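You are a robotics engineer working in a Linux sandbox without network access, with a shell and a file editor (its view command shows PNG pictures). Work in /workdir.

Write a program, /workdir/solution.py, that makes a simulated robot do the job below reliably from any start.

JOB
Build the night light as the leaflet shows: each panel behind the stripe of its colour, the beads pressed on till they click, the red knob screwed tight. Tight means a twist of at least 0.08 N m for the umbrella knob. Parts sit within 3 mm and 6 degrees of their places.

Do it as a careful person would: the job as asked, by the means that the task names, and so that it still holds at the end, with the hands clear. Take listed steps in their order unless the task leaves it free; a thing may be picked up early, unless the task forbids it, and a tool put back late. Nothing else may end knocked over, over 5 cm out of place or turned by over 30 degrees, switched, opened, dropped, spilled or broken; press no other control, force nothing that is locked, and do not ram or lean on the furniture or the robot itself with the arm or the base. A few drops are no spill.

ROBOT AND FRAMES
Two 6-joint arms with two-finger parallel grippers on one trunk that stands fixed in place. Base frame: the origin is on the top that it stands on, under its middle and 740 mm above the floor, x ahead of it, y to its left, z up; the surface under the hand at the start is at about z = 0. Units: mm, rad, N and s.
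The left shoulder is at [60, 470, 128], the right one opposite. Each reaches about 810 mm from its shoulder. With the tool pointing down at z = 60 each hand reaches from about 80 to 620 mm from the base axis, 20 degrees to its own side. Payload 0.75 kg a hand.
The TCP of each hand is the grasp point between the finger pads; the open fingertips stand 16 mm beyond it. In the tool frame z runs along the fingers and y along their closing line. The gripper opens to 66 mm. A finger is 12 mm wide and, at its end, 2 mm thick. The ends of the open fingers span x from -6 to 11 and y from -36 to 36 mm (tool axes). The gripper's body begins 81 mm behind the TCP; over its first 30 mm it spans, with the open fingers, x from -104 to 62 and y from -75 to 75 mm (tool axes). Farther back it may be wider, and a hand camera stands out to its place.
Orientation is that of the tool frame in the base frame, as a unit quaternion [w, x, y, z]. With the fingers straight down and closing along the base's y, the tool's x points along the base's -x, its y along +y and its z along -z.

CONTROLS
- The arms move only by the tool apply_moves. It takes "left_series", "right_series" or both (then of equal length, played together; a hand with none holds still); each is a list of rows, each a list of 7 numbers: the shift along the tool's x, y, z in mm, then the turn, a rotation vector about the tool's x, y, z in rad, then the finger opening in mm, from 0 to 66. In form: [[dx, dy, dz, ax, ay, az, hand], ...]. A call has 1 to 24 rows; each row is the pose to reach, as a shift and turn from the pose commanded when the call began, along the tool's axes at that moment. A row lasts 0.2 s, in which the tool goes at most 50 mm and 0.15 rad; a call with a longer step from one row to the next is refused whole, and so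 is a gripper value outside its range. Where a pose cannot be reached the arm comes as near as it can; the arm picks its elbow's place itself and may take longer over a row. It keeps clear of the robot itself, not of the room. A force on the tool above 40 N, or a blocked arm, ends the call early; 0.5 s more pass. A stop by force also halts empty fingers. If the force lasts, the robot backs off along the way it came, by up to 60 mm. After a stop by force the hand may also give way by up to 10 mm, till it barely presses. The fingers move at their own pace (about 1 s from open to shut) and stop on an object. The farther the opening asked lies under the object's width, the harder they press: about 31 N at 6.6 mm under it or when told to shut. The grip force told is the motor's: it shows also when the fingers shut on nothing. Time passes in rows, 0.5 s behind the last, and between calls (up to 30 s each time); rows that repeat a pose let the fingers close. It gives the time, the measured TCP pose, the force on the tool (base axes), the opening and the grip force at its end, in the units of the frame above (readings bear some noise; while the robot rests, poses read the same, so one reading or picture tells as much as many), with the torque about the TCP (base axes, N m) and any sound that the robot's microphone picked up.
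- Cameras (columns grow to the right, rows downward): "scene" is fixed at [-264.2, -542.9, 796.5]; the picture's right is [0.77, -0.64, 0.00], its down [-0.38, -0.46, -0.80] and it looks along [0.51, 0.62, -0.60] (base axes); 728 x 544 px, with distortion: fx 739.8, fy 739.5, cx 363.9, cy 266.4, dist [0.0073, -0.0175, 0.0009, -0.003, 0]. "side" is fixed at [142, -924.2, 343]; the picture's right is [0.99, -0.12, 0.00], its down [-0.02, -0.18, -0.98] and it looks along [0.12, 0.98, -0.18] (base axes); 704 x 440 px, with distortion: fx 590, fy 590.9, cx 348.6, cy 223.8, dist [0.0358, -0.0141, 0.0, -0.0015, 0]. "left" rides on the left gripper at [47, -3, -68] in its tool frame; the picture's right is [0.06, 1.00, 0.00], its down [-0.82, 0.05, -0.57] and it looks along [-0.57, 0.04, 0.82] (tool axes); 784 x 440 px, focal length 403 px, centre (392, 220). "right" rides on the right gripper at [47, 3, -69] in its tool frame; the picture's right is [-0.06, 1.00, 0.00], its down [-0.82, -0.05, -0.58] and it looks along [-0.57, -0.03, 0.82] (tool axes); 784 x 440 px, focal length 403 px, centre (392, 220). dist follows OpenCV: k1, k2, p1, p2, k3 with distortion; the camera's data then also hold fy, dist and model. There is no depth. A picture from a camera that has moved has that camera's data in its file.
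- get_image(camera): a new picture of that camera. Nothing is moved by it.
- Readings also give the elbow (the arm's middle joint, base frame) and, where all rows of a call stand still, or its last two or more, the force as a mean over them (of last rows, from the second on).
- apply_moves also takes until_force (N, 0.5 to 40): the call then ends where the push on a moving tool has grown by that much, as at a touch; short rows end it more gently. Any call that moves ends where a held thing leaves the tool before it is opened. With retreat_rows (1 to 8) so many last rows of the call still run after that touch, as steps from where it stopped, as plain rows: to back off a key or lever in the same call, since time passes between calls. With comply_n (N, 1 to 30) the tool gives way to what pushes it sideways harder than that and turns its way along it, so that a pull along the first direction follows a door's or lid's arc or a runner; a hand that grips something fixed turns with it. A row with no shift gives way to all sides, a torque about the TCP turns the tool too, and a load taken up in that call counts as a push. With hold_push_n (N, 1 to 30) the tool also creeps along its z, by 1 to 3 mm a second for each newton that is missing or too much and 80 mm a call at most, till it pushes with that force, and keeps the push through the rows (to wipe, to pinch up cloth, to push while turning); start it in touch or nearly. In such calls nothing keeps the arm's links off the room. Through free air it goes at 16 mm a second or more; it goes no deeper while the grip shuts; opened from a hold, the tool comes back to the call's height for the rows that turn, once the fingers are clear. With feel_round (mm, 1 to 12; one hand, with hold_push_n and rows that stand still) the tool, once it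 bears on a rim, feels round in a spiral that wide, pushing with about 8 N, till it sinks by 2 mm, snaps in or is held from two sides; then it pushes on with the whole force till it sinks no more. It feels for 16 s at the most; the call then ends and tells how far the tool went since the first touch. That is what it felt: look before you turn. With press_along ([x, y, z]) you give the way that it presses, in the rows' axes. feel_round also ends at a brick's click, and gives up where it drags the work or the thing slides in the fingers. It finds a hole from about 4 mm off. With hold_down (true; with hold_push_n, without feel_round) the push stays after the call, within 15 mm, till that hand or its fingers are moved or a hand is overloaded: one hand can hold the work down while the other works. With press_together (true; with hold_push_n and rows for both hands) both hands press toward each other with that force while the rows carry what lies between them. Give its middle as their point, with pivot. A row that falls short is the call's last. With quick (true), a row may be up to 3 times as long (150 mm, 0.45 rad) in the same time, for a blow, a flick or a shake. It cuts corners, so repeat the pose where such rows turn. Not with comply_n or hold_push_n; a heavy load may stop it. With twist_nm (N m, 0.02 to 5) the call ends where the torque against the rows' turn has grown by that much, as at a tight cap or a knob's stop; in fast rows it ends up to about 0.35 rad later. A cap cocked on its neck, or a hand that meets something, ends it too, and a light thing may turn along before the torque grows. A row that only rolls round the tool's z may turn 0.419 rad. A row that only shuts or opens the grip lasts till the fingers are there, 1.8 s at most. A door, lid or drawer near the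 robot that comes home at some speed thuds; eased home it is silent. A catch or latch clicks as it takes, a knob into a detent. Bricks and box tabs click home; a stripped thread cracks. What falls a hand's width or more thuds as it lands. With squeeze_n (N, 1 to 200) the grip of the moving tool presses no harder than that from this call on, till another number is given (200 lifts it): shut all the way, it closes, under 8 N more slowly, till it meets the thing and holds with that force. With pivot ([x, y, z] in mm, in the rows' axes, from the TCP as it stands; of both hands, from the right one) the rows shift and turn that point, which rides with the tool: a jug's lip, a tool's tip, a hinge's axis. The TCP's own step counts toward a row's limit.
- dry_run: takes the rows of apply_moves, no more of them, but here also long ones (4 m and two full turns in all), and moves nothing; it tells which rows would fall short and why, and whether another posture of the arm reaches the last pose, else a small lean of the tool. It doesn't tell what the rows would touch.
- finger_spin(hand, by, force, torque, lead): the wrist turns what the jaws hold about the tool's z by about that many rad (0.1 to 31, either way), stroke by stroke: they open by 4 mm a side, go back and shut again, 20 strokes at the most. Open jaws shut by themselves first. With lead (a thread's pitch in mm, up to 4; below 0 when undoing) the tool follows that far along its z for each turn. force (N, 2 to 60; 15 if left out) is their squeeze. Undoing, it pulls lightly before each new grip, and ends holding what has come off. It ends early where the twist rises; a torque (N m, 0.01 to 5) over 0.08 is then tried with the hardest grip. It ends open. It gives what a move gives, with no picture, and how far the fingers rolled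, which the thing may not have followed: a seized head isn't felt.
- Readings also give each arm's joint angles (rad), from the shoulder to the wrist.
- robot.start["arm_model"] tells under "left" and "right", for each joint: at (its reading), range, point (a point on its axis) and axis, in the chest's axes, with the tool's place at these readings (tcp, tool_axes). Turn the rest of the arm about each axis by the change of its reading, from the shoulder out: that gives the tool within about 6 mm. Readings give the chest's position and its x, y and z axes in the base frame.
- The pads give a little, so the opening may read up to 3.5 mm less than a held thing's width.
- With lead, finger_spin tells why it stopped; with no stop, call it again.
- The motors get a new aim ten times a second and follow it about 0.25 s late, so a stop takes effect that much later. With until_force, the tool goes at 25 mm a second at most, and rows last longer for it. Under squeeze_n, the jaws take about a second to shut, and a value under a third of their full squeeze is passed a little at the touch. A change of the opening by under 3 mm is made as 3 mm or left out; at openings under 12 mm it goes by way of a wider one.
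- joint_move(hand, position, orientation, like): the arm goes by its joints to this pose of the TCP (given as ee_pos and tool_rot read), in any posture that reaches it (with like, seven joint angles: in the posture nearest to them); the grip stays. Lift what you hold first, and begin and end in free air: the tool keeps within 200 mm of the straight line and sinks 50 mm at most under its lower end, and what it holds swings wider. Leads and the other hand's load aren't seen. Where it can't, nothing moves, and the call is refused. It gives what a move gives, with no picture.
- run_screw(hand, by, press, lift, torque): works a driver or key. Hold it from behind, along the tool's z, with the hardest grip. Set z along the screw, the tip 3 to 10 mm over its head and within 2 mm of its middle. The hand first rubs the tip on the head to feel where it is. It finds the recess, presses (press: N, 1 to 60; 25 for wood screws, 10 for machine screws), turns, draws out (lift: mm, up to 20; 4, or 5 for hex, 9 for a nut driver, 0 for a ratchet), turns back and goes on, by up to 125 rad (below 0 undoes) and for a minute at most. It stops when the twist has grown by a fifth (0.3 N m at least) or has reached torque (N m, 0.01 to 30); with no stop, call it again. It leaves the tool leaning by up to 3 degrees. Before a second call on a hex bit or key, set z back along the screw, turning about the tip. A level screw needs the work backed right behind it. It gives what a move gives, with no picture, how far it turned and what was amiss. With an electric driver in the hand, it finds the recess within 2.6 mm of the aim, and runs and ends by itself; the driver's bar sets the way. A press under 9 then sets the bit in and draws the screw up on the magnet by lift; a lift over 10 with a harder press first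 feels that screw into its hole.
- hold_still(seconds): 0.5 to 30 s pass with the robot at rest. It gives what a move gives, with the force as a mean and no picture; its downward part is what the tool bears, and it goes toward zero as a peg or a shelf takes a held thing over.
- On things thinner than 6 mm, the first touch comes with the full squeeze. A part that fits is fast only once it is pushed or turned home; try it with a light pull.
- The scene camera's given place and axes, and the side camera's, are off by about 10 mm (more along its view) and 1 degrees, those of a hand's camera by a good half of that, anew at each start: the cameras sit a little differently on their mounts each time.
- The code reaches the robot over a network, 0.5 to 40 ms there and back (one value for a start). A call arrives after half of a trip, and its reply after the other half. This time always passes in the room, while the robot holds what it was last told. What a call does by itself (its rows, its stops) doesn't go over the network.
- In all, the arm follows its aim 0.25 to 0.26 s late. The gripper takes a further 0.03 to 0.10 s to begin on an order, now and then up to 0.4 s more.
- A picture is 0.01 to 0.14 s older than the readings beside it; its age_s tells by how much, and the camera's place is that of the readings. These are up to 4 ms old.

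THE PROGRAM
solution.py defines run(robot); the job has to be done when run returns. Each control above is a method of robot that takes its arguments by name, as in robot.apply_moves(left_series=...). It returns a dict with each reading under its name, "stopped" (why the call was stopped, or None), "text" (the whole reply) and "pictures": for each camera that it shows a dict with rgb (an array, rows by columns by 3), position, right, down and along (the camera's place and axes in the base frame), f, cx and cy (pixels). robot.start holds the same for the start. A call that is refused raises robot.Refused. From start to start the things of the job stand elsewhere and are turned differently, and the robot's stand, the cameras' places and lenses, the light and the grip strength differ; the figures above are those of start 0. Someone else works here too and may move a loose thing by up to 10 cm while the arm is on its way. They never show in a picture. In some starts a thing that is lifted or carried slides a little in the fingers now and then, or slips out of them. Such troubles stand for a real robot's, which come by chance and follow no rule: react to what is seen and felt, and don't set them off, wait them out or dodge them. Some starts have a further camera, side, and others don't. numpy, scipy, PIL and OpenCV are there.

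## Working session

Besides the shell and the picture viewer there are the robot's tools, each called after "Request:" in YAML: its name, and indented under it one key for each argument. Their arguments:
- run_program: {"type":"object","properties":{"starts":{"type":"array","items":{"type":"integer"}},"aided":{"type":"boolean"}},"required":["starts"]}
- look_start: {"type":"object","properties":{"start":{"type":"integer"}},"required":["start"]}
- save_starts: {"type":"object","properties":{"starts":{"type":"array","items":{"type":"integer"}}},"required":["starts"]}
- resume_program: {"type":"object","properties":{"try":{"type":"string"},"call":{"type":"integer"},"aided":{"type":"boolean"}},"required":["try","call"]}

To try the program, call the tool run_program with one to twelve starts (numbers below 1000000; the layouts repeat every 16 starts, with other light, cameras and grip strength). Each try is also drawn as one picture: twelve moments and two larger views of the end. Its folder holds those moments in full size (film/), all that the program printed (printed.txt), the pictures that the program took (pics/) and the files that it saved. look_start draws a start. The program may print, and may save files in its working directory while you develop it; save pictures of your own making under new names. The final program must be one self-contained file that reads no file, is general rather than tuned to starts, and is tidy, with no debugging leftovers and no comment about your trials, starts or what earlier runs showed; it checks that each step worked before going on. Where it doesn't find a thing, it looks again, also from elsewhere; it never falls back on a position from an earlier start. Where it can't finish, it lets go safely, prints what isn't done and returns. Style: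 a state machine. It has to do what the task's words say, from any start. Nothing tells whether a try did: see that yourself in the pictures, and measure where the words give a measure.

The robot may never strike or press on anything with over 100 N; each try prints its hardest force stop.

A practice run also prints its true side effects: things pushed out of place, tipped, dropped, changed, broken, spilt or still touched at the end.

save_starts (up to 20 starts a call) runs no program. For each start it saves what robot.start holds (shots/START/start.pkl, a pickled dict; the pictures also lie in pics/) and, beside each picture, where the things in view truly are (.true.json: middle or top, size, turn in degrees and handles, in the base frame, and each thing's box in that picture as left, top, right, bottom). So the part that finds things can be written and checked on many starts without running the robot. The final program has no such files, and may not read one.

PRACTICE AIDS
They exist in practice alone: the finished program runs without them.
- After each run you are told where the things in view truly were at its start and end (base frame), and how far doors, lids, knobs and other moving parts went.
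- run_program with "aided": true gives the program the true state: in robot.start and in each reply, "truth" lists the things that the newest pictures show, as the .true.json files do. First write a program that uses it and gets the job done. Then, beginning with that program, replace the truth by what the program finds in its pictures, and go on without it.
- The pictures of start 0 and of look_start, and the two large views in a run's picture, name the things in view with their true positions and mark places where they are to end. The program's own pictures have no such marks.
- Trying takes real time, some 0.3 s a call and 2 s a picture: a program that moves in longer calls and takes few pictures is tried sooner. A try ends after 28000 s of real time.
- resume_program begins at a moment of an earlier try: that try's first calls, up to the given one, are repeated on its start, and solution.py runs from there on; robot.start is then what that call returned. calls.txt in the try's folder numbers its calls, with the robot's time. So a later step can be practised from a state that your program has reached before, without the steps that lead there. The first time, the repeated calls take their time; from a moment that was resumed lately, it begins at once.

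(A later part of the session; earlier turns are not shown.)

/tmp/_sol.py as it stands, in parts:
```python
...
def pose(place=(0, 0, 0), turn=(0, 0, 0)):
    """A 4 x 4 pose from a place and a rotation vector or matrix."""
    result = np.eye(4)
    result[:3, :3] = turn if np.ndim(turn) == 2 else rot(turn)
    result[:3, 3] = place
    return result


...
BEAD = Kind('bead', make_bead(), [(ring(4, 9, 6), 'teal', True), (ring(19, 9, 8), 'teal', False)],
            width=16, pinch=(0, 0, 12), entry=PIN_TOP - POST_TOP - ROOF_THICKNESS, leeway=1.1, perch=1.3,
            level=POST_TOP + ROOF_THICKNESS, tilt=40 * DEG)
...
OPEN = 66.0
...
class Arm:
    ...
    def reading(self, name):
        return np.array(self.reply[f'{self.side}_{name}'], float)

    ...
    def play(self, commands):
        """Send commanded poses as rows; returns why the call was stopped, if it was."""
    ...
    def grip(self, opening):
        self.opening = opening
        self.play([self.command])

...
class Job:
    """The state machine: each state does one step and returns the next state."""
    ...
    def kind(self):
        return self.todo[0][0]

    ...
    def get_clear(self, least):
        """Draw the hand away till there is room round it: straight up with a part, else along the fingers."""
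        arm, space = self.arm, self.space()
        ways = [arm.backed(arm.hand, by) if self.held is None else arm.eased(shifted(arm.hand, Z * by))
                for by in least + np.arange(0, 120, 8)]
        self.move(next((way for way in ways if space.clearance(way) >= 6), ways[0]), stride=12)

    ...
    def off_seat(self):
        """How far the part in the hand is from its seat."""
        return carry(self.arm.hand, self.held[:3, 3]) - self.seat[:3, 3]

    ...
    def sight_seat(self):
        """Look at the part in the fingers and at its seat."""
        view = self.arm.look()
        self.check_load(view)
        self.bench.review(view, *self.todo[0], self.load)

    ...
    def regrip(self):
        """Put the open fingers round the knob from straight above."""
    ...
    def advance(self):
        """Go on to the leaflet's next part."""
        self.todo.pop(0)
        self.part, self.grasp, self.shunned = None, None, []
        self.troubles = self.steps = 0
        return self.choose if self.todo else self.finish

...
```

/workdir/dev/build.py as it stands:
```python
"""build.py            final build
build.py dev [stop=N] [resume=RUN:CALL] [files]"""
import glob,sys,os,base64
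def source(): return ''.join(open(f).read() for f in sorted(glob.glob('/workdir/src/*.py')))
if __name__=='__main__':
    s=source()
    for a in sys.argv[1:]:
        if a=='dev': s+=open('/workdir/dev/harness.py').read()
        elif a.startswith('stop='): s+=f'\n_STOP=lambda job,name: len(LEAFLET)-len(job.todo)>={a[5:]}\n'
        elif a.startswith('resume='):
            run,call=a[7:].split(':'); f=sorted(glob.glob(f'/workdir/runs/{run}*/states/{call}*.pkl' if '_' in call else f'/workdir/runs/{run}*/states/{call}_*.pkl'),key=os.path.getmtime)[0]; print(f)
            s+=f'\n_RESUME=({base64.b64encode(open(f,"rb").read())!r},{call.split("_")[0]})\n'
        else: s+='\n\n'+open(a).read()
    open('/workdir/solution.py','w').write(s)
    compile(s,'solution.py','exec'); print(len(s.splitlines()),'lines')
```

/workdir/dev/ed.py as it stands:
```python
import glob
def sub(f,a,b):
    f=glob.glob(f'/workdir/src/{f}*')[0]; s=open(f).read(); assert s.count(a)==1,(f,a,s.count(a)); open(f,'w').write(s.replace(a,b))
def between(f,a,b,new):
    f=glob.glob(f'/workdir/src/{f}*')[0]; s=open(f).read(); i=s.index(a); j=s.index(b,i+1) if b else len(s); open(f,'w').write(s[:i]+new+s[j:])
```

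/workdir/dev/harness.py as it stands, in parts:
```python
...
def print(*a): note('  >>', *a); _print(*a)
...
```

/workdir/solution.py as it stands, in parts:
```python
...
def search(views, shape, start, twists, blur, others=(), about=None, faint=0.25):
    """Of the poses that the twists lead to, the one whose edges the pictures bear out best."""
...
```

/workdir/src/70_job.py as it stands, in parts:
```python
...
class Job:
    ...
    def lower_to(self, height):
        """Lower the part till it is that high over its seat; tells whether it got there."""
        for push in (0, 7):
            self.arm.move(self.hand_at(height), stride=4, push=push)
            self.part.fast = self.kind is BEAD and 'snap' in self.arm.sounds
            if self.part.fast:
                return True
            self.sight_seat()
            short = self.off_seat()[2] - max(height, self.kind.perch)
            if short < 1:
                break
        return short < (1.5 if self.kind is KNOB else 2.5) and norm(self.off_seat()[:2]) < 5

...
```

```bash
cd /workdir/dev && python3 - <<'EOF'
from ed import *
sub('70',"""            self.sight_seat()
            short = self.off_seat()[2] - max(height, self.kind.perch)
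""","""            self.sight_seat()
            if self.kind is BEAD and self.off_seat()[2] > BEAD.entry - 2.3:
                return False    # it stands on the pin's top, where a push would only turn it in the fingers
            short = self.off_seat()[2] - max(height, self.kind.perch)
""")
EOF
cd .. && cat src/10_geometry.py src/40_arm.py src/45_calibration.py src/55_setup.py
```

```text
"""Builds the night light with the left arm: light, posts, panels, roof, beads and knob, in the leaflet's order.

The arm's readings are some degrees off, so the program first calibrates arm and hand camera on views of the
night light's base. Parts are then found by colour and placed by fitting their edges in the hand camera's
pictures: on the table, between the fingers, and in their seats. The state machine is the class Job, at the end.
Lengths are in mm and angles in rad; a pose is a 4 x 4 matrix in the base frame unless said otherwise.
"""
import collections
import contextlib
import copy
import dataclasses
import functools
import heapq
import itertools
import re

import cv2
import numpy as np
from scipy.spatial import ConvexHull
from scipy.spatial.transform import Rotation

# ---------------------------------------------------------------- geometry

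X, Y, Z = np.eye(3)
DEG = np.pi / 180
QUARTER = np.pi / 2


def rot(vector):
    return cv2.Rodrigues(np.asarray(vector, float))[0]


def pose(place=(0, 0, 0), turn=(0, 0, 0)):
    """A 4 x 4 pose from a place and a rotation vector or matrix."""
    result = np.eye(4)
    result[:3, :3] = turn if np.ndim(turn) == 2 else rot(turn)
    result[:3, 3] = place
    return result


def upright(place, yaw=0.0):
    return pose(place, Z * yaw)


def inv(frame):
    return pose(-frame[:3, :3].T @ frame[:3, 3], frame[:3, :3].T)


def carry(frame, points):
    return np.asarray(points, float) @ frame[:3, :3].T + frame[:3, 3]


def twist(six):
    return pose(six[:3], six[3:])


def untwist(frame):
    return np.r_[frame[:3, 3], Rotation.from_matrix(frame[:3, :3]).as_rotvec()]


def adjoint(frame):
    """Turns a small twist along the frame's axes into one along the axes it is given in."""
    turn = frame[:3, :3]
    return np.block([[turn, np.cross(np.eye(3), frame[:3, 3]) @ turn], [0 * turn, turn]])


def shifted(frame, by):
    return pose(by) @ frame


def stretch(one, other):
    """How far apart two poses of the hand are, with turns counted at its edge."""
    turn = np.arccos(np.clip((np.trace(one[:3, :3].T @ other[:3, :3]) - 1) / 2, -1, 1))
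    return np.hypot(norm(one[:3, 3] - other[:3, 3]), 80 * turn)


def yaw_of(frame):
    return np.arctan2(frame[1, 0], frame[0, 0])


def lean_of(frame):
    return np.arccos(np.clip(frame[2, 2], -1, 1))


def wrap(angle, period=2 * np.pi):
    return (angle + period / 2) % period - period / 2


def norm(vector):
    return np.linalg.norm(vector, axis=-1)


def unit(vector):
    return vector / (norm(vector)[..., None] + 1e-12)


def grid(*axes):
    return np.stack(np.meshgrid(*axes, indexing='ij'), -1).reshape(-1, len(axes))


def span(reach, step):
    return np.arange(-round(reach / step), round(reach / step) + 1) * float(step)


def hand_pose(place, yaw=0.0, tilt=(0, 0, 0)):
    """Fingers down, camera looking toward yaw, then tilted about the base's axes."""
    return pose(place, rot(tilt) @ rot(Z * yaw) @ np.diag([-1.0, 1.0, -1.0]))


# --------------------------------------------------------------------- arm

JOINTS = [0, 1, 3, 4, 5, 6]


class Chain:
    """The six turning joints of an arm, as the robot describes them."""

    def __init__(self, model, chest):
        self.zero = np.array(model['at'])[JOINTS]
        self.limits = np.array(model['range'])[JOINTS].T
        self.points = carry(chest, np.array(model['point'])[JOINTS])
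        self.axes = unit(np.array(model['axis'])[JOINTS]) @ chest[:3, :3].T
        u, _, v = np.linalg.svd(np.array(model['tool_axes']).T)
        self.tool = chest @ pose(model['tcp'], u @ v)

    def links(self, angles):
        """The tool's pose and each joint's point and axis."""
        frame, points, axes = np.eye(4), [], []
        for point, axis, angle in zip(self.points, self.axes, angles - self.zero):
            points.append(carry(frame, point))
            axes.append(frame[:3, :3] @ axis)
            turn = rot(axis * angle)
            frame = frame @ pose(point - turn @ point, turn)
        return frame @ self.tool, np.array(points), np.array(axes)

    def forward(self, angles):
        return self.links(angles)[0]

    def solve(self, goal, angles):
        """The joint angles for goal, starting from angles; None if there are none nearby."""
        for _ in range(30):
            frame, points, axes = self.links(angles)
            turn = untwist(goal @ inv(frame))[3:]
            error = np.r_[goal[:3, 3] - frame[:3, 3], turn * 200]
            if norm(error) < 0.003:
                return angles
            slopes = np.c_[np.cross(axes, frame[:3, 3] - points), axes * 200].T
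            step = np.linalg.solve(slopes.T @ slopes + np.eye(6), slopes.T @ error)
            angles = angles + step * min(1, 0.4 / np.abs(step).max())
        return None

    def torques(self, angles, force):
        """The torque at each joint (N m) that makes the tool push with a force."""
        frame, points, axes = self.links(angles)
        return np.cross(axes, frame[:3, 3] - points) @ force / 1000

    def weight(self, angles):
        """Roughly the torque of the arm's own weight at each joint (N m)."""
        frame, points, axes = self.links(angles)
        ends = [points[1], points[2], points[4], frame[:3, 3]]
        torque = np.zeros(6)
        for k, count in enumerate((2, 4, 6)):
            levers = ((ends[k] + ends[k + 1]) / 2 - points[:count]) / 1000
            torque[:count] += (axes[:count] * np.cross(levers, -8.6 * Z)).sum(1)
        return torque


class Calibration:
    """What the motors' readings miss: joint offsets, the camera's seat, the table's slope."""

    SPREAD = np.r_[[0.03] * 6, [7.0] * 3, [0.015] * 3, 4.0, 0.012, 0.012, 30.0, 30.0, 0.2]

    def __init__(self, chain, mount):
        self.chain, self.told_mount = chain, mount
        self.fingers = np.eye(4)
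        self.take(np.zeros(15))

    def take(self, values):
        self.offsets = values[:6].copy()
        self.mount = self.told_mount @ twist(values[6:12])
        self.world = pose(Z * values[12], (values[13], values[14], 0))

    def hand(self, angles):
        return self.world @ self.chain.forward(angles + self.offsets) @ self.fingers

    def camera(self, angles):
        return self.world @ self.chain.forward(angles + self.offsets) @ self.mount

    def angles(self, hand, near):
        angles = self.chain.solve(inv(self.world) @ hand @ inv(self.fingers), near + self.offsets)
        return None if angles is None else angles - self.offsets

    def solve(self, sightings, plate):
        """Fit everything to sightings of the plate: (joint angles, its Fit in the camera).

        Returns the plate's pose and each sighting's misfit in standard deviations.
        """
        scales = []
        for _, seen in sightings:
            to_camera = adjoint(seen.pose)
            doubt = to_camera @ np.linalg.inv(seen.information) @ to_camera.T
            doubt += np.diag([0.15] * 3 + [0.0004] * 3) ** 2
            scales.append(np.linalg.cholesky(np.linalg.inv(doubt)).T)

        def plate_at(values):
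            return upright((*(plate[:2, 3] + values[15:17]), PLATE_TOP), yaw_of(plate) + values[17])

        def errors(scaled):
            values = scaled * self.SPREAD
            self.take(values)
            back = inv(plate_at(values))
            rows = [scale @ untwist(seen.pose @ back @ self.camera(angles))
                    for (angles, seen), scale in zip(sightings, scales)]
            return np.r_[np.concatenate(rows), scaled]

        scaled = np.zeros(len(self.SPREAD))
        for _ in range(4):
            now = errors(scaled)
            slopes = np.array([(errors(scaled + step) - now) / 0.01 for step in np.eye(len(scaled)) * 0.01])
            scaled -= np.linalg.lstsq(slopes.T, now, rcond=None)[0]
        misfits = errors(scaled)[:-len(scaled)].reshape(-1, 6)
        return plate_at(scaled * self.SPREAD), np.sqrt((misfits ** 2).mean(1))


# ------------------------------------------------------------------- setup

# Poses from which the table is looked over: radius, bearing, height, outward lean, spin (mm, degrees).
LOOKOUTS = [(270, -31, 250, 0, -49), (380, -20, 220, -20, -150), (380, -65, 280, -20, -150), (460, -65, 280, 0, -45),
            (460, -65, 240, -10, 30), (460, -50, 260, 0, 120), (300, -80, 280, 0, 150), (300, -70, 230, 0, -165),
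            (320, -30, 220, 0, 30), (330, -55, 240, 0, -100)]
# Views of the base that move every joint: yaw, two tilts (degrees) and distance.
TOUR = [(-150, -25, 20, 230), (-150, 25, 0, 270), (-120, 25, -20, 330), (-30, -25, -20, 330), (30, -25, 20, 270),
        (60, -25, -20, 330), (30, 25, -20, 270), (-30, 25, -20, 330), (-30, 25, 20, 230)]


def lookouts(arm):
    return [arm.from_polar((radius, bearing * DEG, z, 0, lean * DEG, spin * DEG))
            for radius, bearing, z, lean, spin in LOOKOUTS]


def park(arm):
    """Take an idle arm over to its own side."""
    side = np.sign(arm.shoulder[1])
    if arm.hand[1, 3] * side < 300:
        arm.jump(hand_pose((380, 440 * side, 240)))


def calibrate(arm):
    """Find the base, and learn from views of it where the hand truly is.

    Returns the base's pose and the pictures taken.
    """
    views, sightings = [], []

    def sight(view, guess, reach):
        found = sight_plate(view, guess, reach)
        views.append(view)
        if found.share > 0.7 and found.count > 200:
            sightings.append((view, found._replace(pose=inv(view.camera) @ found.pose)))
        return upright((*found.pose[:2, 3], PLATE_TOP), yaw_of(found.pose))

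    def solve(plate):
        return arm.calibration.solve([(arm.angles_at(view), found) for view, found in sightings], plate)

    for lookout in lookouts(arm):
        arm.jump(lookout)
        view = mask_dark_fingers(arm.look())
        plate = sight(view, spot_plate(view), 9)
        if sightings:
            break
    else:
        raise Trouble('the base is nowhere to be seen')
    for yaw, roll, pitch, distance in TOUR:
        plate, _ = solve(plate)
        hand = aimed(plate[:3, 3], yaw * DEG, np.array([roll, pitch]) * DEG, distance)
        if arm.posture(hand) is not None:
            arm.move(hand)
            sight(mask_dark_fingers(arm.look()), plate, 24)
    first = arm.mounts[0]
    mount = first @ twist(np.mean([untwist(inv(first) @ mount) for mount in arm.mounts], 0))
    arm.calibration = Calibration(arm.chain, mount)
    plate, misfits = solve(plate)
    while misfits.max() > 4 and len(sightings) > 5:
        del sightings[misfits.argmax()]
        plate, misfits = solve(plate)
    if len(sightings) < 5 or misfits.max() > 4:
        raise Trouble('the views of the base do not agree')

    for view in views:
        view.camera, view.usable[:] = arm.calibration.mount, True
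    fingers = fit(views[1::2], finger_outline(arm.gap), np.eye(4), [0, 0, 0, 0, 0, 0.05], reaches=(12, 8, 4, 2, 1.5))
    fingers = fit(views[1::2], finger_outline(arm.gap), fingers.pose, [1, 1, 1, 0, 0, 0.05], reaches=(3, 2, 1.5))
    arm.calibration.fingers = fingers.pose
    return plate, [arm.place_view(view, arm.angles_at(view)) for view in views]
```

```bash
cd /workdir && sed -n '1,/def follow/p' src/47_motion.py; sed -n '/torque asked/,$p' src/47_motion.py; cat src/50_planning.py
```

```text
class Friction:
    """How far each soft joint trails its command, learned from the moves made so far."""

    def __init__(self):
        usual = [[0, 0, 3, 0], [-2.6, -2, 1.7, 1.75], [-9.2, 0, 7.6, 0.3],
                 [0, -1.2, 3.6, 0.15], [1, -0.7, 4, 0.1], [1, 0, 3.6, 0]]
        self.values = np.array(usual) / 1000
        self.doubt = np.tile(np.diag([1.5, 0.4, 1, 0.2]) ** 2 / 1e6, (6, 1, 1))

    @staticmethod
    def terms(torque, ways):
        return np.c_[np.ones(6), torque, ways, ways * np.abs(torque)]

    def lag(self, torque, ways):
        return (self.terms(torque, ways) * self.values).sum(1)

    def learn(self, torque, ways, lag, moved):
        for joint, terms in enumerate(self.terms(torque, ways)):
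            surprise = lag[joint] - terms @ self.values[joint]
            if moved[joint] and abs(surprise) < 0.02:
                pull = self.doubt[joint] @ terms
                gain = pull / (terms @ pull + 0.002 ** 2)
                self.values[joint] += gain * surprise
                self.doubt[joint] += np.diag([0.15, 0, 0.1, 0]) ** 2 / 1e6 - np.outer(gain, pull)


class Trouble(Exception):
    """A step did not go as it should."""


class Arm:
    """One arm, moved and read in true coordinates."""

    WALL_GAP = 113.0
    GIVE = np.array([2.4, 2.4, 2.4, 12, 12, 12]) / 1000     # of each joint, rad per N m

    def __init__(self, robot, side):
        start = robot.start
        self.robot, self.side = robot, side
        chest = pose(start['chest position'], np.array(start['chest axes']).T)
        self.chain = Chain(start['arm_model'][side], chest)
        self.shoulder = self.chain.points[1]
        self.friction = Friction()
        self.reply = start
        self.mounts = [inv(self.told_pose()) @ camera_pose(start['pictures'][side])]
        self.calibration = Calibration(self.chain, self.mounts[0])
        self.opening = OPEN
        self.command = None
        self.sounds = []
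        self.take(start)

    # What the arm tells.

    def reading(self, name):
        return np.array(self.reply[f'{self.side}_{name}'], float)

    def told_pose(self):
        return pose(self.reading('ee_pos'), Rotation.from_quat(np.roll(self.reading('tool_rot'), -1)).as_matrix())

    def take(self, reply):
        """Note the readings of a reply."""
        self.reply = reply
        rough = self.reading('joint angles')[JOINTS]
        exact = self.chain.solve(self.told_pose(), rough)
        self.angles = rough if exact is None else exact
        self.gap = float(self.reading('finger_gap'))
        self.listen(reply)
        if 'commanded pose is now the measured' in reply['text']:
            self.command = self.told_pose()

    def listen(self, reply):
        self.sounds += re.findall('snap|pop|crack|thud', str(reply.get('heard')))

    @property
    def hand(self):
        return self.calibration.hand(self.angles)

    def angles_at(self, view):
        angles = self.chain.solve(view.told @ inv(self.calibration.told_mount), self.angles)
        return self.angles if angles is None else angles

    def look(self):
        """A picture of the hand's camera, placed where it truly was."""
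        reply = self.robot.get_image(camera=self.side)
        self.listen(reply)
        view = View(reply['pictures'][self.side])
        self.mounts.append(inv(self.told_pose()) @ view.told)
        self.angles = self.angles_at(view)
        return self.place_view(view, self.angles)

    def place_view(self, view, angles):
        view.hand = self.calibration.hand(angles)
        view.camera = self.calibration.camera(angles)
        view.blockers = fingers_at(view.hand, self.gap)
        return view

    # Where the arm can go.

    def polar(self, hand):
        """A hand's pose as seen from the shoulder: radius, bearing, height, tilt and spin."""
        dx, dy = hand[:2, 3] - self.shoulder[:2]
        bearing = np.arctan2(dy, dx)
        turn = rot(-Z * bearing) @ hand[:3, :3] @ hand_pose(0)[:3, :3]
        tilt = unit(np.cross(Z, turn[:, 2])) * lean_of(turn)
        return np.r_[np.hypot(dx, dy), bearing, hand[2, 3], tilt[:2], yaw_of(rot(-tilt) @ turn)]

    def from_polar(self, values):
        radius, bearing, z, roll, pitch, spin = values
        return upright((*self.shoulder[:2], 0), bearing) @ hand_pose((radius, 0, z), spin, (roll, pitch, 0))

    def allows(self, angles):
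        """Whether the joints are within their ranges, and the arm is clear of the wall beside it."""
        low, high = self.chain.limits
        swing = angles[0] * np.sign(self.shoulder[1])
        heel = (300 * np.sin(-angles[1]) + 20) * np.sin(swing) + 35 * np.cos(swing)
        return (low + 0.04 < angles).all() and (angles < high - 0.04).all() and angles[2] > 0.5 and heel < self.WALL_GAP

    def posture(self, hand):
        """The joint angles for a pose, or None if the arm cannot get there."""
        _, bearing, *_, spin = self.polar(hand)
        angles = self.calibration.angles(hand, np.array([-bearing, 0.2, 1.8, 0, 1.1, spin]))
        return angles if angles is not None and self.allows(angles) else None

    def eased(self, hand, leans=(4, -4, 8, -8, 14, -14)):
        """The pose, leant in or out by so many degrees if the arm cannot get there otherwise."""
        options = (self.from_polar(self.polar(hand) + [0, 0, 0, 0, lean * DEG, 0]) for lean in (0, *leans))
        return next((option for option in options if self.posture(option) is not None), hand)

    def backed(self, hand, by):
        return self.eased(hand @ pose(-Z * by))

    def way_to(self, start, goal, stride):
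        """Poses from start to goal, a row apart, slower toward the end."""
        first, last = self.polar(start), self.polar(goal)
        change = last - first
        length = norm(change[:3] * [1, max(first[0], last[0]), 1])
        turn = norm(np.r_[change[3:5], max(abs(change[5]), abs(change[5] + change[1]))])
        count = int(np.ceil(max(length / stride, turn / 0.13, 1)))
        stops = np.arange(1, count + 1) / count
        if length / count > 12 or turn / count > 0.05:
            stops = np.r_[stops[:-1], 1 - 0.3 / count, 1]
        return [self.from_polar(first + stop * (last - first)) for stop in stops]

    # Moving.

    def jump(self, goal):
        """Go by the joints; afterwards the commanded pose is known exactly."""
        angles = self.posture(goal)
        if angles is None:
            raise Trouble('a pose is out of reach')
        ways = np.sign(angles - self.angles)
        command = self.chain.forward(angles + self.friction.lag(self.chain.weight(angles), ways))
        quaternion = np.roll(Rotation.from_matrix(command[:3, :3]).as_quat(), 1)
        reply = self.robot.joint_move(hand=self.side, position=command[:3, 3].tolist(),
                                      orientation=quaternion.tolist(), like=np.insert(angles, 2, 0).tolist())
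        self.command = command
        self.take(reply)

    def play(self, commands):
        """Send commanded poses as rows; returns why the call was stopped, if it was."""
        for first in range(0, len(commands), 24):
            lot = commands[first:first + 24]
            rows = [[*untwist(inv(self.command) @ command).tolist(), float(self.opening)] for command in lot]
            reply = self.robot.apply_moves(**{f'{self.side}_series': rows})
            self.command = lot[-1]
            self.take(reply)
            if reply['stopped']:
                return reply['stopped']
        return None

    def move(self, *goals, stride=36.0, **how):
        starts = [self.hand, *goals]
        return self.follow(*[self.way_to(start, goal, stride) for start, goal in zip(starts, goals)], **how)

    def follow(self, *paths, opening=None, push=0.0):
        return 'torque asked' in str(self.reply['stopped'])


# ---------------------------------------------------------------- planning

class Space:
    """The free room for the hand, and what it carries, among some bodies."""

    CELL, ORIGIN, SIZE = 2.0, np.array([-300, -500]), (600, 620)
    MARGINS = (1, 3, 6, 10, 16)
    FLOORS = (1, 1, 1, 20, 48)      # the wide margins also keep clear of loose parts that are not known
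    STRIDES = {0: 3, 1: 4, 3: 6, 6: 11, 10: 20, 16: 36}     # mm a row, by the margin that is kept

    def __init__(self, arm, bodies, opening, load=None):
        self.arm = arm
        heights = np.full(self.SIZE, -99, np.float32)
        solids = [carry(frame, solid) for shape, frame in bodies for solid in shape.solids]
        for solid in sorted(solids, key=lambda corners: corners[:, 2].max()):
            cv2.fillConvexPoly(heights, cv2.convexHull(self.cells(solid)[:, ::-1].copy()), solid[:, 2].max())
        discs = [cv2.getStructuringElement(cv2.MORPH_ELLIPSE, (margin | 1,) * 2) for margin in self.MARGINS]
        self.levels = np.array([np.maximum(cv2.dilate(heights, disc) + margin, floor)
                                for disc, margin, floor in zip(discs, self.MARGINS, self.FLOORS)])
        moving = fingers_at(np.eye(4), opening) + ([load] if load else [])
        self.points = np.vstack([PALM] + [carry(frame, shape.skin) for shape, frame in moving])

    def cells(self, points):
        cells = ((points[:, :2] - self.ORIGIN) / self.CELL).round()
        return np.clip(cells, 0, np.array(self.SIZE) - 1).astype(np.int32)

    def margin(self, hand):
        """The widest of the margins that the hand keeps there; 0 if it touches."""
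        points = carry(hand, self.points)
        x, y = self.cells(points).T
        return (0, *self.MARGINS)[(points[:, 2] > self.levels[:, x, y]).all(1).sum()]

    def clearance(self, hand):
        """The margin kept there; 0 also if the arm cannot get there."""
        margin = self.margin(hand)
        return margin if margin and self.arm.posture(hand) is not None else 0

    def stops(self, start, goal):
        """Postures worth going through: behind, over and between two poses."""
        arm = self.arm
        first, last = arm.polar(start), arm.polar(goal)
        places = [arm.polar(hand @ pose(-Z * by)) for hand in (start, goal) for by in (30, 70)]
        for end in (first, last):
            places += [end + [out, 0, up, 0, 0, 0] for out, up in grid([0, 50, -50], [25, 60, 110, 170])]
        for share, height in grid([0.3, 0.7], [200, 260]):
            places.append(first + share * (last - first))
            places[-1][2] = height
        hands = [arm.eased(arm.from_polar(place), (12, -12, 25, -25)) for place in places]
        return [arm.posture(hand) for hand in hands if self.clearance(hand)]

    def leg(self, first, last, ends):
        """The poses, their spacing and their margins on turning the joints evenly; None if the hand would touch."""
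        count = int(norm((last - first) * [450, 400, 300, 150, 150, 80]) / 9) + 1
        before, steps = self.arm.calibration.hand(first), []
        for angles in np.linspace(first, last, count + 1)[1:]:
            hand = self.arm.calibration.hand(angles)
            margin = self.margin(hand) if self.arm.allows(angles) else 0
            if not margin and min(stretch(hand, end) for end in ends) > 12:
                return None
            steps.append((hand, stretch(before, hand), margin))
            before = hand
        return steps

    def route(self, goal):
        """Poses a row apart that lead to the goal, keeping wide margins where they can; None if there is no way."""
        arm = self.arm
        if arm.posture(goal) is None:
            return None
        postures = [arm.angles, arm.posture(goal), *self.stops(arm.hand, goal)]
        hands = [arm.calibration.hand(angles) for angles in postures]
        ways, queue, order = {0: (0.0, [])}, [], itertools.count()

        def offer(cost, stop, source, steps=None):
            heapq.heappush(queue, (cost + stretch(hands[stop], goal), next(order), cost, stop, source, steps))

        reached = 0
        while reached != 1:
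            for stop in set(range(len(hands))) - set(ways) if reached is not None else ():
                offer(ways[reached][0] + stretch(hands[reached], hands[stop]) + 15, stop, reached)
            if not queue:
                return None
            *_, cost, stop, source, steps = heapq.heappop(queue)
            reached = None
            if stop in ways:
                continue
            if steps:
                ways[stop], reached = (cost, ways[source][1] + steps), stop
            elif steps := self.leg(postures[source], postures[stop], hands[:2]):
                risk = sum(length * (36 / self.STRIDES[margin]) ** 1.6 for _, length, margin in steps)
                offer(ways[source][0] + risk + 15, stop, source, steps)
        return self.paced(ways[1][1])

    def paced(self, steps):
        """Thin the steps out to rows, slowly where there is little room and toward the end."""
        margins = [margin for *_, margin in steps] + [6]
        rows, due, before = [], 0.0, self.arm.hand
        for k, (hand, length, _) in enumerate(steps):
            turn = norm(untwist(inv(before) @ hand)[3:])
            share = max(length / self.STRIDES[min(margins[max(k - 2, 0):k + 4])], turn / 0.13)
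            if due and due + share > 1:
                rows, due = rows + [before], 0.0
            due, before = due + share, hand
        return rows + [before]


def share_in_sight(hand, points, bodies):
    """How many of the points no body would hide from the hand's camera."""
    eye, hidden = carry(hand, CAMERA_PLACE), np.zeros(len(points), bool)
    for shape, frame in bodies:
        hidden |= shape.hides(carry(inv(frame), eye), carry(inv(frame), points))
    return 1 - hidden.mean()


def around(hand, target, distance):
    """Poses that look at the target from all sides, first those across the hand's present view."""
    turns = np.array([90, -90, 0, 45, -45, 135, -135, 180]) * DEG
    return [aimed(target, yaw_of(hand) + turn, (0, -15 * DEG), distance) for turn in turns]


def aimed(target, yaw, tilt, distance):
    """The pose of the hand from which its camera has the target well in the picture."""
    hand = hand_pose(0, yaw, rot(Z * yaw) @ np.r_[tilt, 0])
    return shifted(hand, target - carry(hand, CAMERA_PLACE + distance * rot(Y * -21 * DEG) @ Z))
```

```bash
cd /workdir && grep -l "crack" runs/*/trace.txt | head; grep -n "spin(-\|by=-\|twist_nm" dev/*.py | cut -c1-200 | head; grep -n "finger_spin" runs/034_start11[0-2]/trace.txt | cut -c1-420 | tail -5; tail -22 runs/034_start110/trace.txt | cut -c1-150; ls runs/034_start110/states | sort -n | tail -5
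```

```text
runs/034_start111/trace.txt:1170:  !! 559 finger_spin the twist at the wrist rose to the torque asked for fingers rolled: 11.973 | strokes: 7 | stopped: the twist at the wrist rose to the torque asked for
runs/034_start112/trace.txt:1169:  !! 547 finger_spin None fingers rolled: 8.744 | strokes: 5
runs/034_start112/trace.txt:1181:  !! 552 finger_spin None fingers rolled: 14.102 | strokes: 6
runs/034_start112/trace.txt:1194:  !! 557 finger_spin None fingers rolled: 15.01 | strokes: 6
runs/034_start112/trace.txt:1207:  !! 562 finger_spin the twist at the wrist rose to the torque asked for fingers rolled: 0.122 | strokes: 2 | stopped: the twist at the wrist rose to the torque asked for
    fit#529 locate knob v1 s0.86 n262 [ 0.41 -0.91  1.93 -0.25 -0.14  4.2 ]
    fit#529 locate knob v1 s0.86 n262 [ 0.44 -0.95  1.93 -0.25 -0.13 -1.42]
== 529 t=676 real=1018 regrip knob 0
  move#531 regrip x26 to [304.9 181.9 160.3] err [-0.04  1.03  6.54 -0.7  -0.68 -0.46] F [ 1.6 -1.6  0.5] gap 65.7
  move#533 regrip x2 to [304.9 181.9 152.3] err [-0.39  0.62 -0.35  0.09  0.07  0.08] F [ 1.1 -0.8  1. ] gap 65.7
== 533 t=684 real=1022 screw knob 0
  !! 534 finger_spin the twist at the wrist rose to the torque asked for fingers rolled: 8.308 | strokes: 9 | stopped: the twist at the wrist rose to 
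    fit#535 locate knob v1 s0.14 n261 [-0.01  0.15  0.55 -0.11 -0.04 -1.92]
    fit#535 locate knob v1 s0.16 n278 [-0.28  0.06  0.2   0.14 -0.03 -2.42]
    fit#535 locate knob v1 s0.14 n278 [ 0.01  0.36  0.57  0.07 -0.07 -0.81]
    fit#535 locate knob v1 s0.16 n262 [-0.05  0.47  0.85  0.13 -0.24  0.6 ]
    fit#535 locate knob v1 s0.24 n262 [ 0.4  -0.    0.9  -0.09 -0.05  3.02]
    fit#535 locate knob v1 s0.77 n259 [ 0.75  0.36  1.77 -0.04 -0.13  3.71]
    fit#535 locate knob v1 s0.76 n259 [ 0.68  0.4   1.77 -0.04 -0.12 -1.29]
    fit#535 locate knob v1 s0.76 n259 [ 0.62  0.45  1.77 -0.05 -0.13 -6.29]
    fit#535 locate knob v1 s0.14 n262 [ 0.38  0.5   0.92  0.07 -0.21 -2.85]
  move#537 get_clear x3 to [304.6 179.5 188.4] err [-0.49 -0.01 -2.19  0.19  0.12  0.04] F [ 0.7 -0.4 -3.3] gap 65.5
== 537 t=763 real=1136 advance knob 0
== 537 t=763 real=1136 finish
  move#539 travel x28 to [337.1 309.9 220. ] err [ 0.98  0.48 -1.33  0.21  0.33 -0.07] F [ 5.  -3.2  1.8] gap 65.5
  >> The night light is built.
  >> left 0 calls 540 sim 770.6 real 1141
527_screw.pkl
529_regrip.pkl
533_screw.pkl
537_advance.pkl
537_finish.pkl
```

```bash
cd /workdir && cat > dev/k4.py <<'EOF'
def _probe(self):
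    arm, knob = self.arm, self.part
    self.regrip()
    def roll(steps, size, tag):
        out = []
        for _ in range(steps):
            arm.play([arm.command @ pose(turn=Z * size)])
            out.append((round(float(arm.reading('joint angles')[6]), 3), float(arm.reading('moment')[2])))
        print(tag, out)
    roll(3, -0.012, 'free undo'); roll(3, 0.012, 'free do')
    arm.grip(0); arm.grip(0)
    print('gap', arm.gap, 'moment', arm.reading('moment'))
    roll(14, -0.012, 'held undo'); roll(8, -0.05, 'held undo fast')
    arm.grip(OPEN); self.get_clear(35)
    return None
Job.advance = _probe
Job.advance.__name__ = 'advance'
EOF
python3 dev/build.py dev resume=034_start110:537_advance dev/k4.py
```

```text
/workdir/runs/034_start110/states/537_advance.pkl
2096 lines
```

Request:
resume_program:
  try: "runs/034_start110"
  call: 537

```text
start 110: the program ran to its end; ended at 796 s after 38 calls; force stops 0; side effects: none; picture: runs/035_start110/film.png
truly, at the start (base frame, mm): battery light middle [164.0, 52.0, 21.0], turned 84.0 degrees; corner post middle [222.0, 315.0, 64.0], turned -90.0 degrees; corner post middle [274.0, 315.0, 64.0], turned -90.0 degrees; corner post middle [326.0, 315.0, 64.0], turned -90.0 degrees; corner post middle [378.0, 315.0, 64.0], turned -90.0 degrees; side panel middle [321.0, 410.0, 48.0], turned -90.0 degrees; side panel middle [237.0, 410.0, 48.0], turned -90.0 degrees; side panel middle [363.0, 410.0, 48.0], turned -90.0 degrees; side panel middle [279.0, 410.0, 48.0], turned -90.0 degrees; roof plate middle [337.0, -57.0, 15.0], turned -115.0 degrees; cap bead middle [133.0, 271.0, 9.0], turned -143.0 degrees; cap bead middle [178.0, 335.0, 9.0], turned -163.0 degrees; cap bead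 middle [189.0, 254.0, 9.0], turned -42.0 degrees; cap bead middle [263.0, 66.0, 9.0], turned -108.0 degrees; umbrella knob middle [101.0, 82.0, 18.0], turned 8.0 degrees; paint case middle [310.0, -445.0, 26.0], turned -90.0 degrees
truly, at the end (base frame, mm): battery light middle [300.0, 186.0, 26.0], turned 111.0 degrees; corner post middle [342.0, 227.0, 66.0], turned -90.0 degrees; corner post middle [258.0, 227.0, 66.0], turned -91.0 degrees; corner post middle [258.0, 143.0, 66.0], turned -91.0 degrees; corner post middle [342.0, 143.0, 66.0], turned -91.0 degrees; side panel middle [342.0, 185.0, 63.0], turned -90.0 degrees; side panel middle [300.0, 227.0, 63.0], turned 0.0 degrees; side panel middle [299.0, 143.0, 63.0], turned 0.0 degrees; side panel middle [258.0, 185.0, 63.0], turned -90.0 degrees; roof plate middle [300.0, 185.0, 123.0], turned -90.0 degrees; cap bead middle [342.0, 227.0, 123.0], turned -113.0 degrees; cap bead middle [258.0, 143.0, 123.0], turned -180.0 degrees; cap bead middle [342.0, 143.0, 123.0], turned -31.0 degrees; cap bead middle [258.0, 227.0, 123.0], turned -94.0 degrees; umbrella knob middle [300.0, 185.0, 147.0], turned 105.0 degrees; night light base middle [300.0, 185.0, 9.0], turned -91.0 degrees
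free undo [(0.216, 0.01), (0.223, -0.01), (0.244, 0.02)]
free do [(0.23, 0.05), (0.229, -0.01), (0.204, -0.03)]
gap 40.9 moment [-0.01  0.    0.03]
held undo [(0.208, -0.05), (0.215, -0.09), (0.225, -0.15), (0.236, -0.16), (0.244, -0.15), (0.253, -0.14), (0.267, -0.15), (0.274, -0.16), (0.291, -0.19), (0.298, -0.19), (0.318, -0.15), (0.325, -0.17), (0.337, -0.15), (0.351, -0.15)]
held undo fast [(0.4, -0.18), (0.45, -0.19), (0.501, -0.11), (0.557, -0.11), (0.607, -0.08), (0.661, -0.09), (0.712, -0.02), (0.761, -0.03)]
left 1 calls 575 sim 796.2 real 65
```

```bash
cd /workdir; for r in runs/034_* runs/033_*; do echo $(basename $r) $(ls $r/states | sort -n | grep advance | tail -1) $(grep finger_spin $r/trace.txt | sed -E 's/.*finger_spin (None|the twist).*rolled: ([-0-9.]+) \| strokes: ([0-9]+).*/\1:\2\/\3/; s/the twist/T/; s/None//'); done; sed -i 's/roll(3, -0.012, .free undo.); roll(3, 0.012, .free do.)/roll(2, -0.012, "free undo"); roll(2, 0.012, "free do")/; s/roll(14, -0.012, .held undo.); roll(8, -0.05, .held undo fast.)/roll(8, -0.02, "held undo")/' dev/k4.py; python3 dev/build.py dev resume=034_start112:$(ls runs/034_start112/states | sort -n | grep advance | tail -1 | sed 's/.pkl//') dev/k4.py
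```

```text
034_start109 557_advance.pkl !! 536 finger_spin the grip shut on nothing fingers rolled: 6.597 | strokes: 4 | stopped: the grip shut on nothing :15.533/6 :10.297/7 T:4.73/4
034_start110 537_advance.pkl :14.661/6 :15.01/6 T:8.308/9
034_start111 562_advance.pkl :7.383/8 :18.675/7 T:11.973/7
034_start112 565_advance.pkl :8.744/5 :14.102/6 :15.01/6 T:0.122/2
034_start113 540_advance.pkl :8.325/8 :11.694/5 :8.727/7 T:9.128/6
034_start114 549_advance.pkl :12.741/5 :7.4/5 :12.217/5 T:6.161/5
034_start115 552_advance.pkl :8.081/5 :8.203/5 :7.383/5 :7.418/5 T:7.016/5
034_start116 558_advance.pkl !! 534 finger_spin the grip shut on nothing fingers rolled: 8.901 | strokes: 4 | stopped: the grip shut on nothing !! 542 finger_spin the grip shut on nothing fingers rolled: 8.727 | strokes: 4 | stopped: the grip shut on nothing :11.868/5 T:8.587/5
034_start117 571_advance.pkl :9.826/5 !! 550 finger_spin the grip shut on nothing fingers rolled: 7.173 | strokes: 4 | stopped: the grip shut on nothing :7.522/5 :7.854/5 T:5.166/4
034_start118 559_advance.pkl !! 535 finger_spin the grip shut on nothing fingers rolled: 8.727 | strokes: 4 | stopped: the grip shut on nothing !! 543 finger_spin the grip shut on nothing fingers rolled: 8.727 | strokes: 4 | stopped: the grip shut on nothing :15.01/6 T:4.712/4
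034_start119 538_advance.pkl :9.093/5 :6.126/5 :8.919/5 :11.868/5 T:1.466/3
034_start120 524_advance.pkl :11.711/6 :18.151/7 !! 513 finger_spin the grip shut on nothing fingers rolled: 7.767 | strokes: 4 | stopped: the grip shut on nothing T:0.14/2
033_start100 572_advance.pkl !! 551 finger_spin the grip shut on nothing fingers rolled: 8.901 | strokes: 4 | stopped: the grip shut on nothing :10.804/5 :15.01/6 T:2.827/4
033_start101 540_advance.pkl :12.043/5 :8.727/5 :7.522/5 !! 529 finger_spin the grip shut on nothing fingers rolled: 9.46 | strokes: 5 | stopped: the grip shut on nothing T:0.0/2
033_start102 534_advance.pkl !! 502 finger_spin the grip shut on nothing fingers rolled: 8.727 | strokes: 4 | stopped: the grip shut on nothing !! 510 finger_spin the grip shut on nothing fingers rolled: 11.868 | strokes: 5 | stopped: the grip shut on nothing :11.694/5 !! 523 finger_spin the grip shut on nothing fingers rolled: 5.603 | strokes: 4 | stopped: the grip shut on nothing T:0.0/2
033_start103 575_advance.pkl :10.332/5 :10.158/5 :11.868/5 T:5.742/5
033_start104 543_advance.pkl :14.853/7 !! 524 finger_spin the grip shut on nothing fingers rolled: 8.727 | strokes: 4 | stopped: the grip shut on nothing !! 532 finger_spin the grip shut on nothing fingers rolled: 8.901 | strokes: 4 | stopped: the grip shut on nothing T:5.62/5
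033_start105 537_advance.pkl !! 521 finger_spin the grip shut on nothing fingers rolled: 9.25 | strokes: 4 | stopped: the grip shut on nothing :15.533/6 T:12.776/7
033_start106 546_advance.pkl :10.734/5 :8.57/8 :8.744/5 !! 535 finger_spin the grip shut on nothing fingers rolled: 7.156 | strokes: 4 | stopped: the grip shut on nothing T:1.955/3
033_start107 571_advance.pkl :14.678/7 !! 544 finger_spin the grip shut on nothing fingers rolled: 8.727 | strokes: 4 | stopped: the grip shut on nothing !! 552 finger_spin the grip shut on nothing fingers rolled: 8.552 | strokes: 4 | stopped: the grip shut on nothing !! 560 finger_spin the grip shut on nothing fingers rolled: 5.777 | strokes: 4 | stopped: the grip shut on nothing T:0.122/2
033_start108 546_advance.pkl :9.425/5 :9.652/5 :14.835/6 T:4.241/4
033_start97 535_advance.pkl :14.661/6 !! 524 finger_spin the grip shut on nothing fingers rolled: 8.727 | strokes: 4 | stopped: the grip shut on nothing T:14.137/7
033_start98 526_advance.pkl :15.359/6 :8.727/8 T:13.683/7
033_start99 558_advance.pkl :11.694/5 :8.727/5 :9.303/5 :8.5/5 T:0.0/2
/workdir/runs/034_start112/states/565_advance.pkl
2096 lines
```

Request:
resume_program:
  try: "runs/034_start112"
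  call: 565

```text
start 112: the program ran to its end; ended at 800 s after 22 calls; force stops 0; side effects: none; picture: runs/036_start112/film.png
truly, at the start (base frame, mm): battery light middle [147.0, 48.0, 21.0], turned -29.0 degrees; corner post middle [222.0, 315.0, 64.0], turned -90.0 degrees; corner post middle [274.0, 315.0, 64.0], turned -90.0 degrees; corner post middle [326.0, 315.0, 64.0], turned -90.0 degrees; corner post middle [378.0, 315.0, 64.0], turned -90.0 degrees; side panel middle [321.0, 410.0, 48.0], turned -90.0 degrees; side panel middle [237.0, 410.0, 48.0], turned -90.0 degrees; side panel middle [363.0, 410.0, 48.0], turned -90.0 degrees; side panel middle [279.0, 410.0, 48.0], turned -90.0 degrees; roof plate middle [434.0, -50.0, 15.0], turned 43.0 degrees; cap bead middle [99.0, 237.0, 9.0], turned -3.0 degrees; cap bead middle [157.0, 247.0, 9.0], turned -117.0 degrees; cap bead middle [152.0, 171.0, 9.0], turned -55.0 degrees; cap bead middle [269.0, 21.0, 9.0], turned -111.0 degrees; umbrella knob middle [258.0, -86.0, 18.0], turned -98.0 degrees; paint case middle [310.0, -445.0, 26.0], turned -90.0 degrees
truly, at the end (base frame, mm): battery light middle [300.0, 186.0, 26.0], turned 5.0 degrees; corner post middle [342.0, 227.0, 66.0], turned -91.0 degrees; corner post middle [258.0, 227.0, 66.0], turned -91.0 degrees; corner post middle [258.0, 143.0, 66.0], turned -91.0 degrees; corner post middle [342.0, 143.0, 66.0], turned -91.0 degrees; side panel middle [342.0, 185.0, 63.0], turned 90.0 degrees; side panel middle [300.0, 227.0, 63.0], turned 0.0 degrees; side panel middle [300.0, 143.0, 63.0], turned 0.0 degrees; side panel middle [258.0, 185.0, 63.0], turned -90.0 degrees; roof plate middle [300.0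, 185.0, 123.0], turned 90.0 degrees; cap bead middle [258.0, 227.0, 123.0], turned 25.0 degrees; cap bead middle [342.0, 143.0, 123.0], turned -27.0 degrees; cap bead middle [258.0, 143.0, 123.0], turned -39.0 degrees; cap bead middle [342.0, 227.0, 123.0], turned -99.0 degrees; umbrella knob middle [300.0, 185.0, 147.0], turned -84.0 degrees; night light base middle [300.0, 185.0, 9.0], turned -91.0 degrees
free undo [(-0.283, -0.02), (-0.272, 0.04)]
free do [(-0.279, 0.02), (-0.286, 0.01)]
gap 40.9 moment [ 0.14 -0.04 -0.04]
held undo [(-0.288, -0.07), (-0.267, -0.15), (-0.253, -0.19), (-0.229, -0.1), (-0.216, -0.17), (-0.194, -0.15), (-0.178, -0.19), (-0.154, -0.18)]
left 1 calls 587 sim 800.3 real 32
```

```bash
cd /workdir && python3 dev/build.py dev resume=033_start101:540_advance dev/k4.py
```

```text
/workdir/runs/033_start101/states/540_advance.pkl
2096 lines
```

Request:
resume_program:
  try: "runs/033_start101"
  call: 540

```text
start 101: the program ran to its end; ended at 889 s after 22 calls; force stops 0; side effects: none; picture: runs/037_start101/film.png
truly, at the start (base frame, mm): battery light middle [142.0, 75.0, 21.0], turned -85.0 degrees; corner post middle [222.0, 315.0, 64.0], turned -90.0 degrees; corner post middle [274.0, 315.0, 64.0], turned -90.0 degrees; corner post middle [326.0, 315.0, 64.0], turned -90.0 degrees; corner post middle [378.0, 315.0, 64.0], turned -90.0 degrees; side panel middle [321.0, 410.0, 48.0], turned -90.0 degrees; side panel middle [237.0, 410.0, 48.0], turned -90.0 degrees; side panel middle [363.0, 410.0, 48.0], turned -90.0 degrees; side panel middle [279.0, 410.0, 48.0], turned -90.0 degrees; roof plate middle [476.0, -53.0, 15.0], turned -103.0 degrees; cap bead middle [138.0, 249.0, 9.0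], turned -83.0 degrees; cap bead middle [177.0, 236.0, 9.0], turned -61.0 degrees; cap bead middle [148.0, 165.0, 9.0], turned 156.0 degrees; cap bead middle [268.0, 71.0, 9.0], turned -82.0 degrees; umbrella knob middle [225.0, -12.0, 18.0], turned 126.0 degrees; paint case middle [310.0, -445.0, 26.0], turned -90.0 degrees
truly, at the end (base frame, mm): battery light middle [301.0, 185.0, 26.0], turned -51.0 degrees; corner post middle [342.0, 227.0, 66.0], turned -91.0 degrees; corner post middle [259.0, 227.0, 66.0], turned -90.0 degrees; corner post middle [258.0, 143.0, 66.0], turned -91.0 degrees; corner post middle [342.0, 143.0, 66.0], turned -91.0 degrees; side panel middle [342.0, 185.0, 63.0], turned 90.0 degrees; side panel middle [301.0, 227.0, 63.0], turned 180.0 degrees; side panel middle [300.0, 143.0, 63.0], turned -180.0 degrees; side panel middle [258.0, 185.0, 63.0], turned -90.0 degrees; roof plate middle [300.0, 185.0, 123.0], turned -90.0 degrees; cap bead middle [259.0, 227.0, 123.0], turned -53.0 degrees; cap bead middle [258.0, 143.0, 123.0], turned 10.0 degrees; cap bead middle [342.0, 227.0, 123.0], turned -175.0 degrees; cap bead middle [342.0, 143.0, 123.0], turned -68.0 degrees; umbrella knob middle [300.0, 185.0, 147.0], turned 156.0 degrees; night light base middle [300.0, 185.0, 9.0], turned -91.0 degrees
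free undo [(-0.049, 0.0), (-0.038, 0.01)]
free do [(-0.04, 0.06), (-0.058, -0.04)]
gap 41.0 moment [-0.11  0.    0.  ]
held undo [(-0.054, -0.13), (-0.038, -0.23), (-0.014, -0.18), (0.0, -0.2), (0.026, -0.12), (0.038, -0.19), (0.063, -0.16), (0.091, -0.11)]
left 1 calls 562 sim 888.7 real 25
```

```bash
cd /workdir && python3 dev/build.py && rm -rf keep/src_038 && cp -r src keep/src_038 && python3 - <<'EOF'
import ast,re,collections
s=open('solution.py').read(); t=ast.parse(s)
print('long',[i+1 for i,l in enumerate(s.splitlines()) if len(l)>120],'trailing',[i+1 for i,l in enumerate(s.splitlines()) if l!=l.rstrip()])
loads=collections.Counter(n.id for n in ast.walk(t) if isinstance(n,ast.Name) and isinstance(n.ctx,ast.Load))
attrs=collections.Counter(n.attr for n in ast.walk(t) if isinstance(n,ast.Attribute) and isinstance(n.ctx,ast.Load))
for n in ast.walk(t):
    if isinstance(n,(ast.FunctionDef,ast.ClassDef)) and not n.name.startswith('__') and not loads[n.name] and not attrs[n.name]: print('unused def',n.name)
    if isinstance(n,(ast.Import,ast.ImportFrom)):
        for a in n.names:
            if not loads[(a.asname or a.name).split('.')[0]]: print('unused import',a.name)
    if isinstance(n,ast.Name) and isinstance(n.ctx,ast.Store) and not loads[n.id] and not attrs[n.id] and n.id!='_': print('unused name',n.id,n.lineno)
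    if isinstance(n,ast.Attribute) and isinstance(n.ctx,ast.Store) and not attrs[n.attr]: print('unused attr',n.attr,n.lineno)
    if isinstance(n,ast.FunctionDef):
        used={x.id for x in ast.walk(n) if isinstance(x,ast.Name) and isinstance(x.ctx,ast.Load)}
        for a in n.args.args:
            if a.arg not in used and a.arg!='self': print('unused arg',n.name,a.arg)
        for x in ast.walk(n):
            if isinstance(x,ast.Name) and isinstance(x.ctx,ast.Store) and x.id not in used and x.id!='_': print('unused local',n.name,x.id)
print([ (i+1,l.strip()) for i,l in enumerate(s.splitlines()) if re.search(r'open\(|pickle|truth|start \d|trial|\brun \d|TODO|debug',l)])
print([l.strip() for l in s.splitlines() if 'print(' in l])
EOF
grep -n "#" solution.py | grep -v -- "-----" | cut -c1-170
```

```text
1973 lines
long [] trailing []
unused local spot_plate row
unused local spot_plate row
unused def run
unused name row 653
unused name row 654
[]
['print(f\'{self.kind.name if self.todo else "end"}, {state.__name__}: {trouble}\')', "print('The knob does not get tight.')", "print('The night light is built.' if all(bead.fast for bead in beads) else 'Not done: a bead did not click.')", "print('Not done:', ', '.join(kind.name for kind, _ in self.todo) or 'a bead may not have clicked')"]
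330:    signs: list             # points at which it shows a colour, or must not show it
331:    width: float            # between the fingers
332:    pinch: tuple            # where the pads take it
333:    entry: float            # how far above its seat it first meets it
334:    leeway: float = 0.8     # how far off to the side it may then be
335:    perch: float = 0.0      # how far above its seat it stays till it is pressed or screwed home
336:    level: float = 0.0      # the height of its seat over the base
337:    period: float = 0.0     # the turn after which it looks the same; 0 if it is round
338:    flats: tuple = ()       # the turns of the hand that put the pads on faces; any if empty
339:    tilt: float = 0.0       # how far the hand may lean in taking it
340:    rest: float = 0.0       # the height of its frame where it waits
341:    rack: Shape = None      # the piece of rack that it waits in
608:# Each colour's hue and hue tolerance (degrees) and its range of saturation.
624:    masks['wood'] |= (red > 245) & (green > blue + 8) & (blue > 110)    # in bright light its hue is lost
895:    GIVE = np.array([2.4, 2.4, 2.4, 12, 12, 12]) / 1000     # of each joint, rad per N m
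912:    # What the arm tells.
957:    # Where the arm can go.
1004:    # Moving.
1081:    FLOORS = (1, 1, 1, 20, 48)      # the wide margins also keep clear of loose parts that are not known
1082:    STRIDES = {0: 3, 1: 4, 3: 6, 6: 11, 10: 20, 16: 36}     # mm a row, by the margin that is kept
1201:# Poses from which the table is looked over: radius, bearing, height, outward lean, spin (mm, degrees).
1205:# Views of the base that move every joint: yaw, two tilts (degrees) and distance.
1278:    pose: np.ndarray = None     # None while its place is not known, or it is in the hand
1279:    level: float = 0.0          # the height at which it rests
1280:    slot: int = None            # which of its kind's places in the night light it has got
1281:    last: np.ndarray = None     # where it was when it was lost from sight
1282:    fast: bool = False          # whether it has clicked on or been screwed on, and must not be lifted
1292:# The leaflet's order: each part with the corner or side that it goes to.
1295:# Beyond this corner, from the base, stands the leaflet, whose drawings are not to be taken for parts.
1306:        self.vacant = []            # kinds and the poses from which they were taken
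1443:TIGHT = 0.2     # N m: well over the twist asked for, and far from stripping the thread
1445:MOST_TROUBLES, MOST_STEPS = 10, 100     # with one part, before the job is given up
1472:        self.part = None            # the part being worked on
1473:        self.grasp = None           # where the hand is to take it, or to have it in its seat
1474:        self.held = None            # its pose in the hand, while it is held
1475:        self.turn = np.eye(4)       # which way round it goes into its seat
1476:        self.shunned = []           # poses of the hand that led to trouble
1517:    # Getting about.
1581:    # The part in the hand.
1616:                return False    # it stands on the pin's top, where a push would only turn it in the fingers
1691:    # The states.
```

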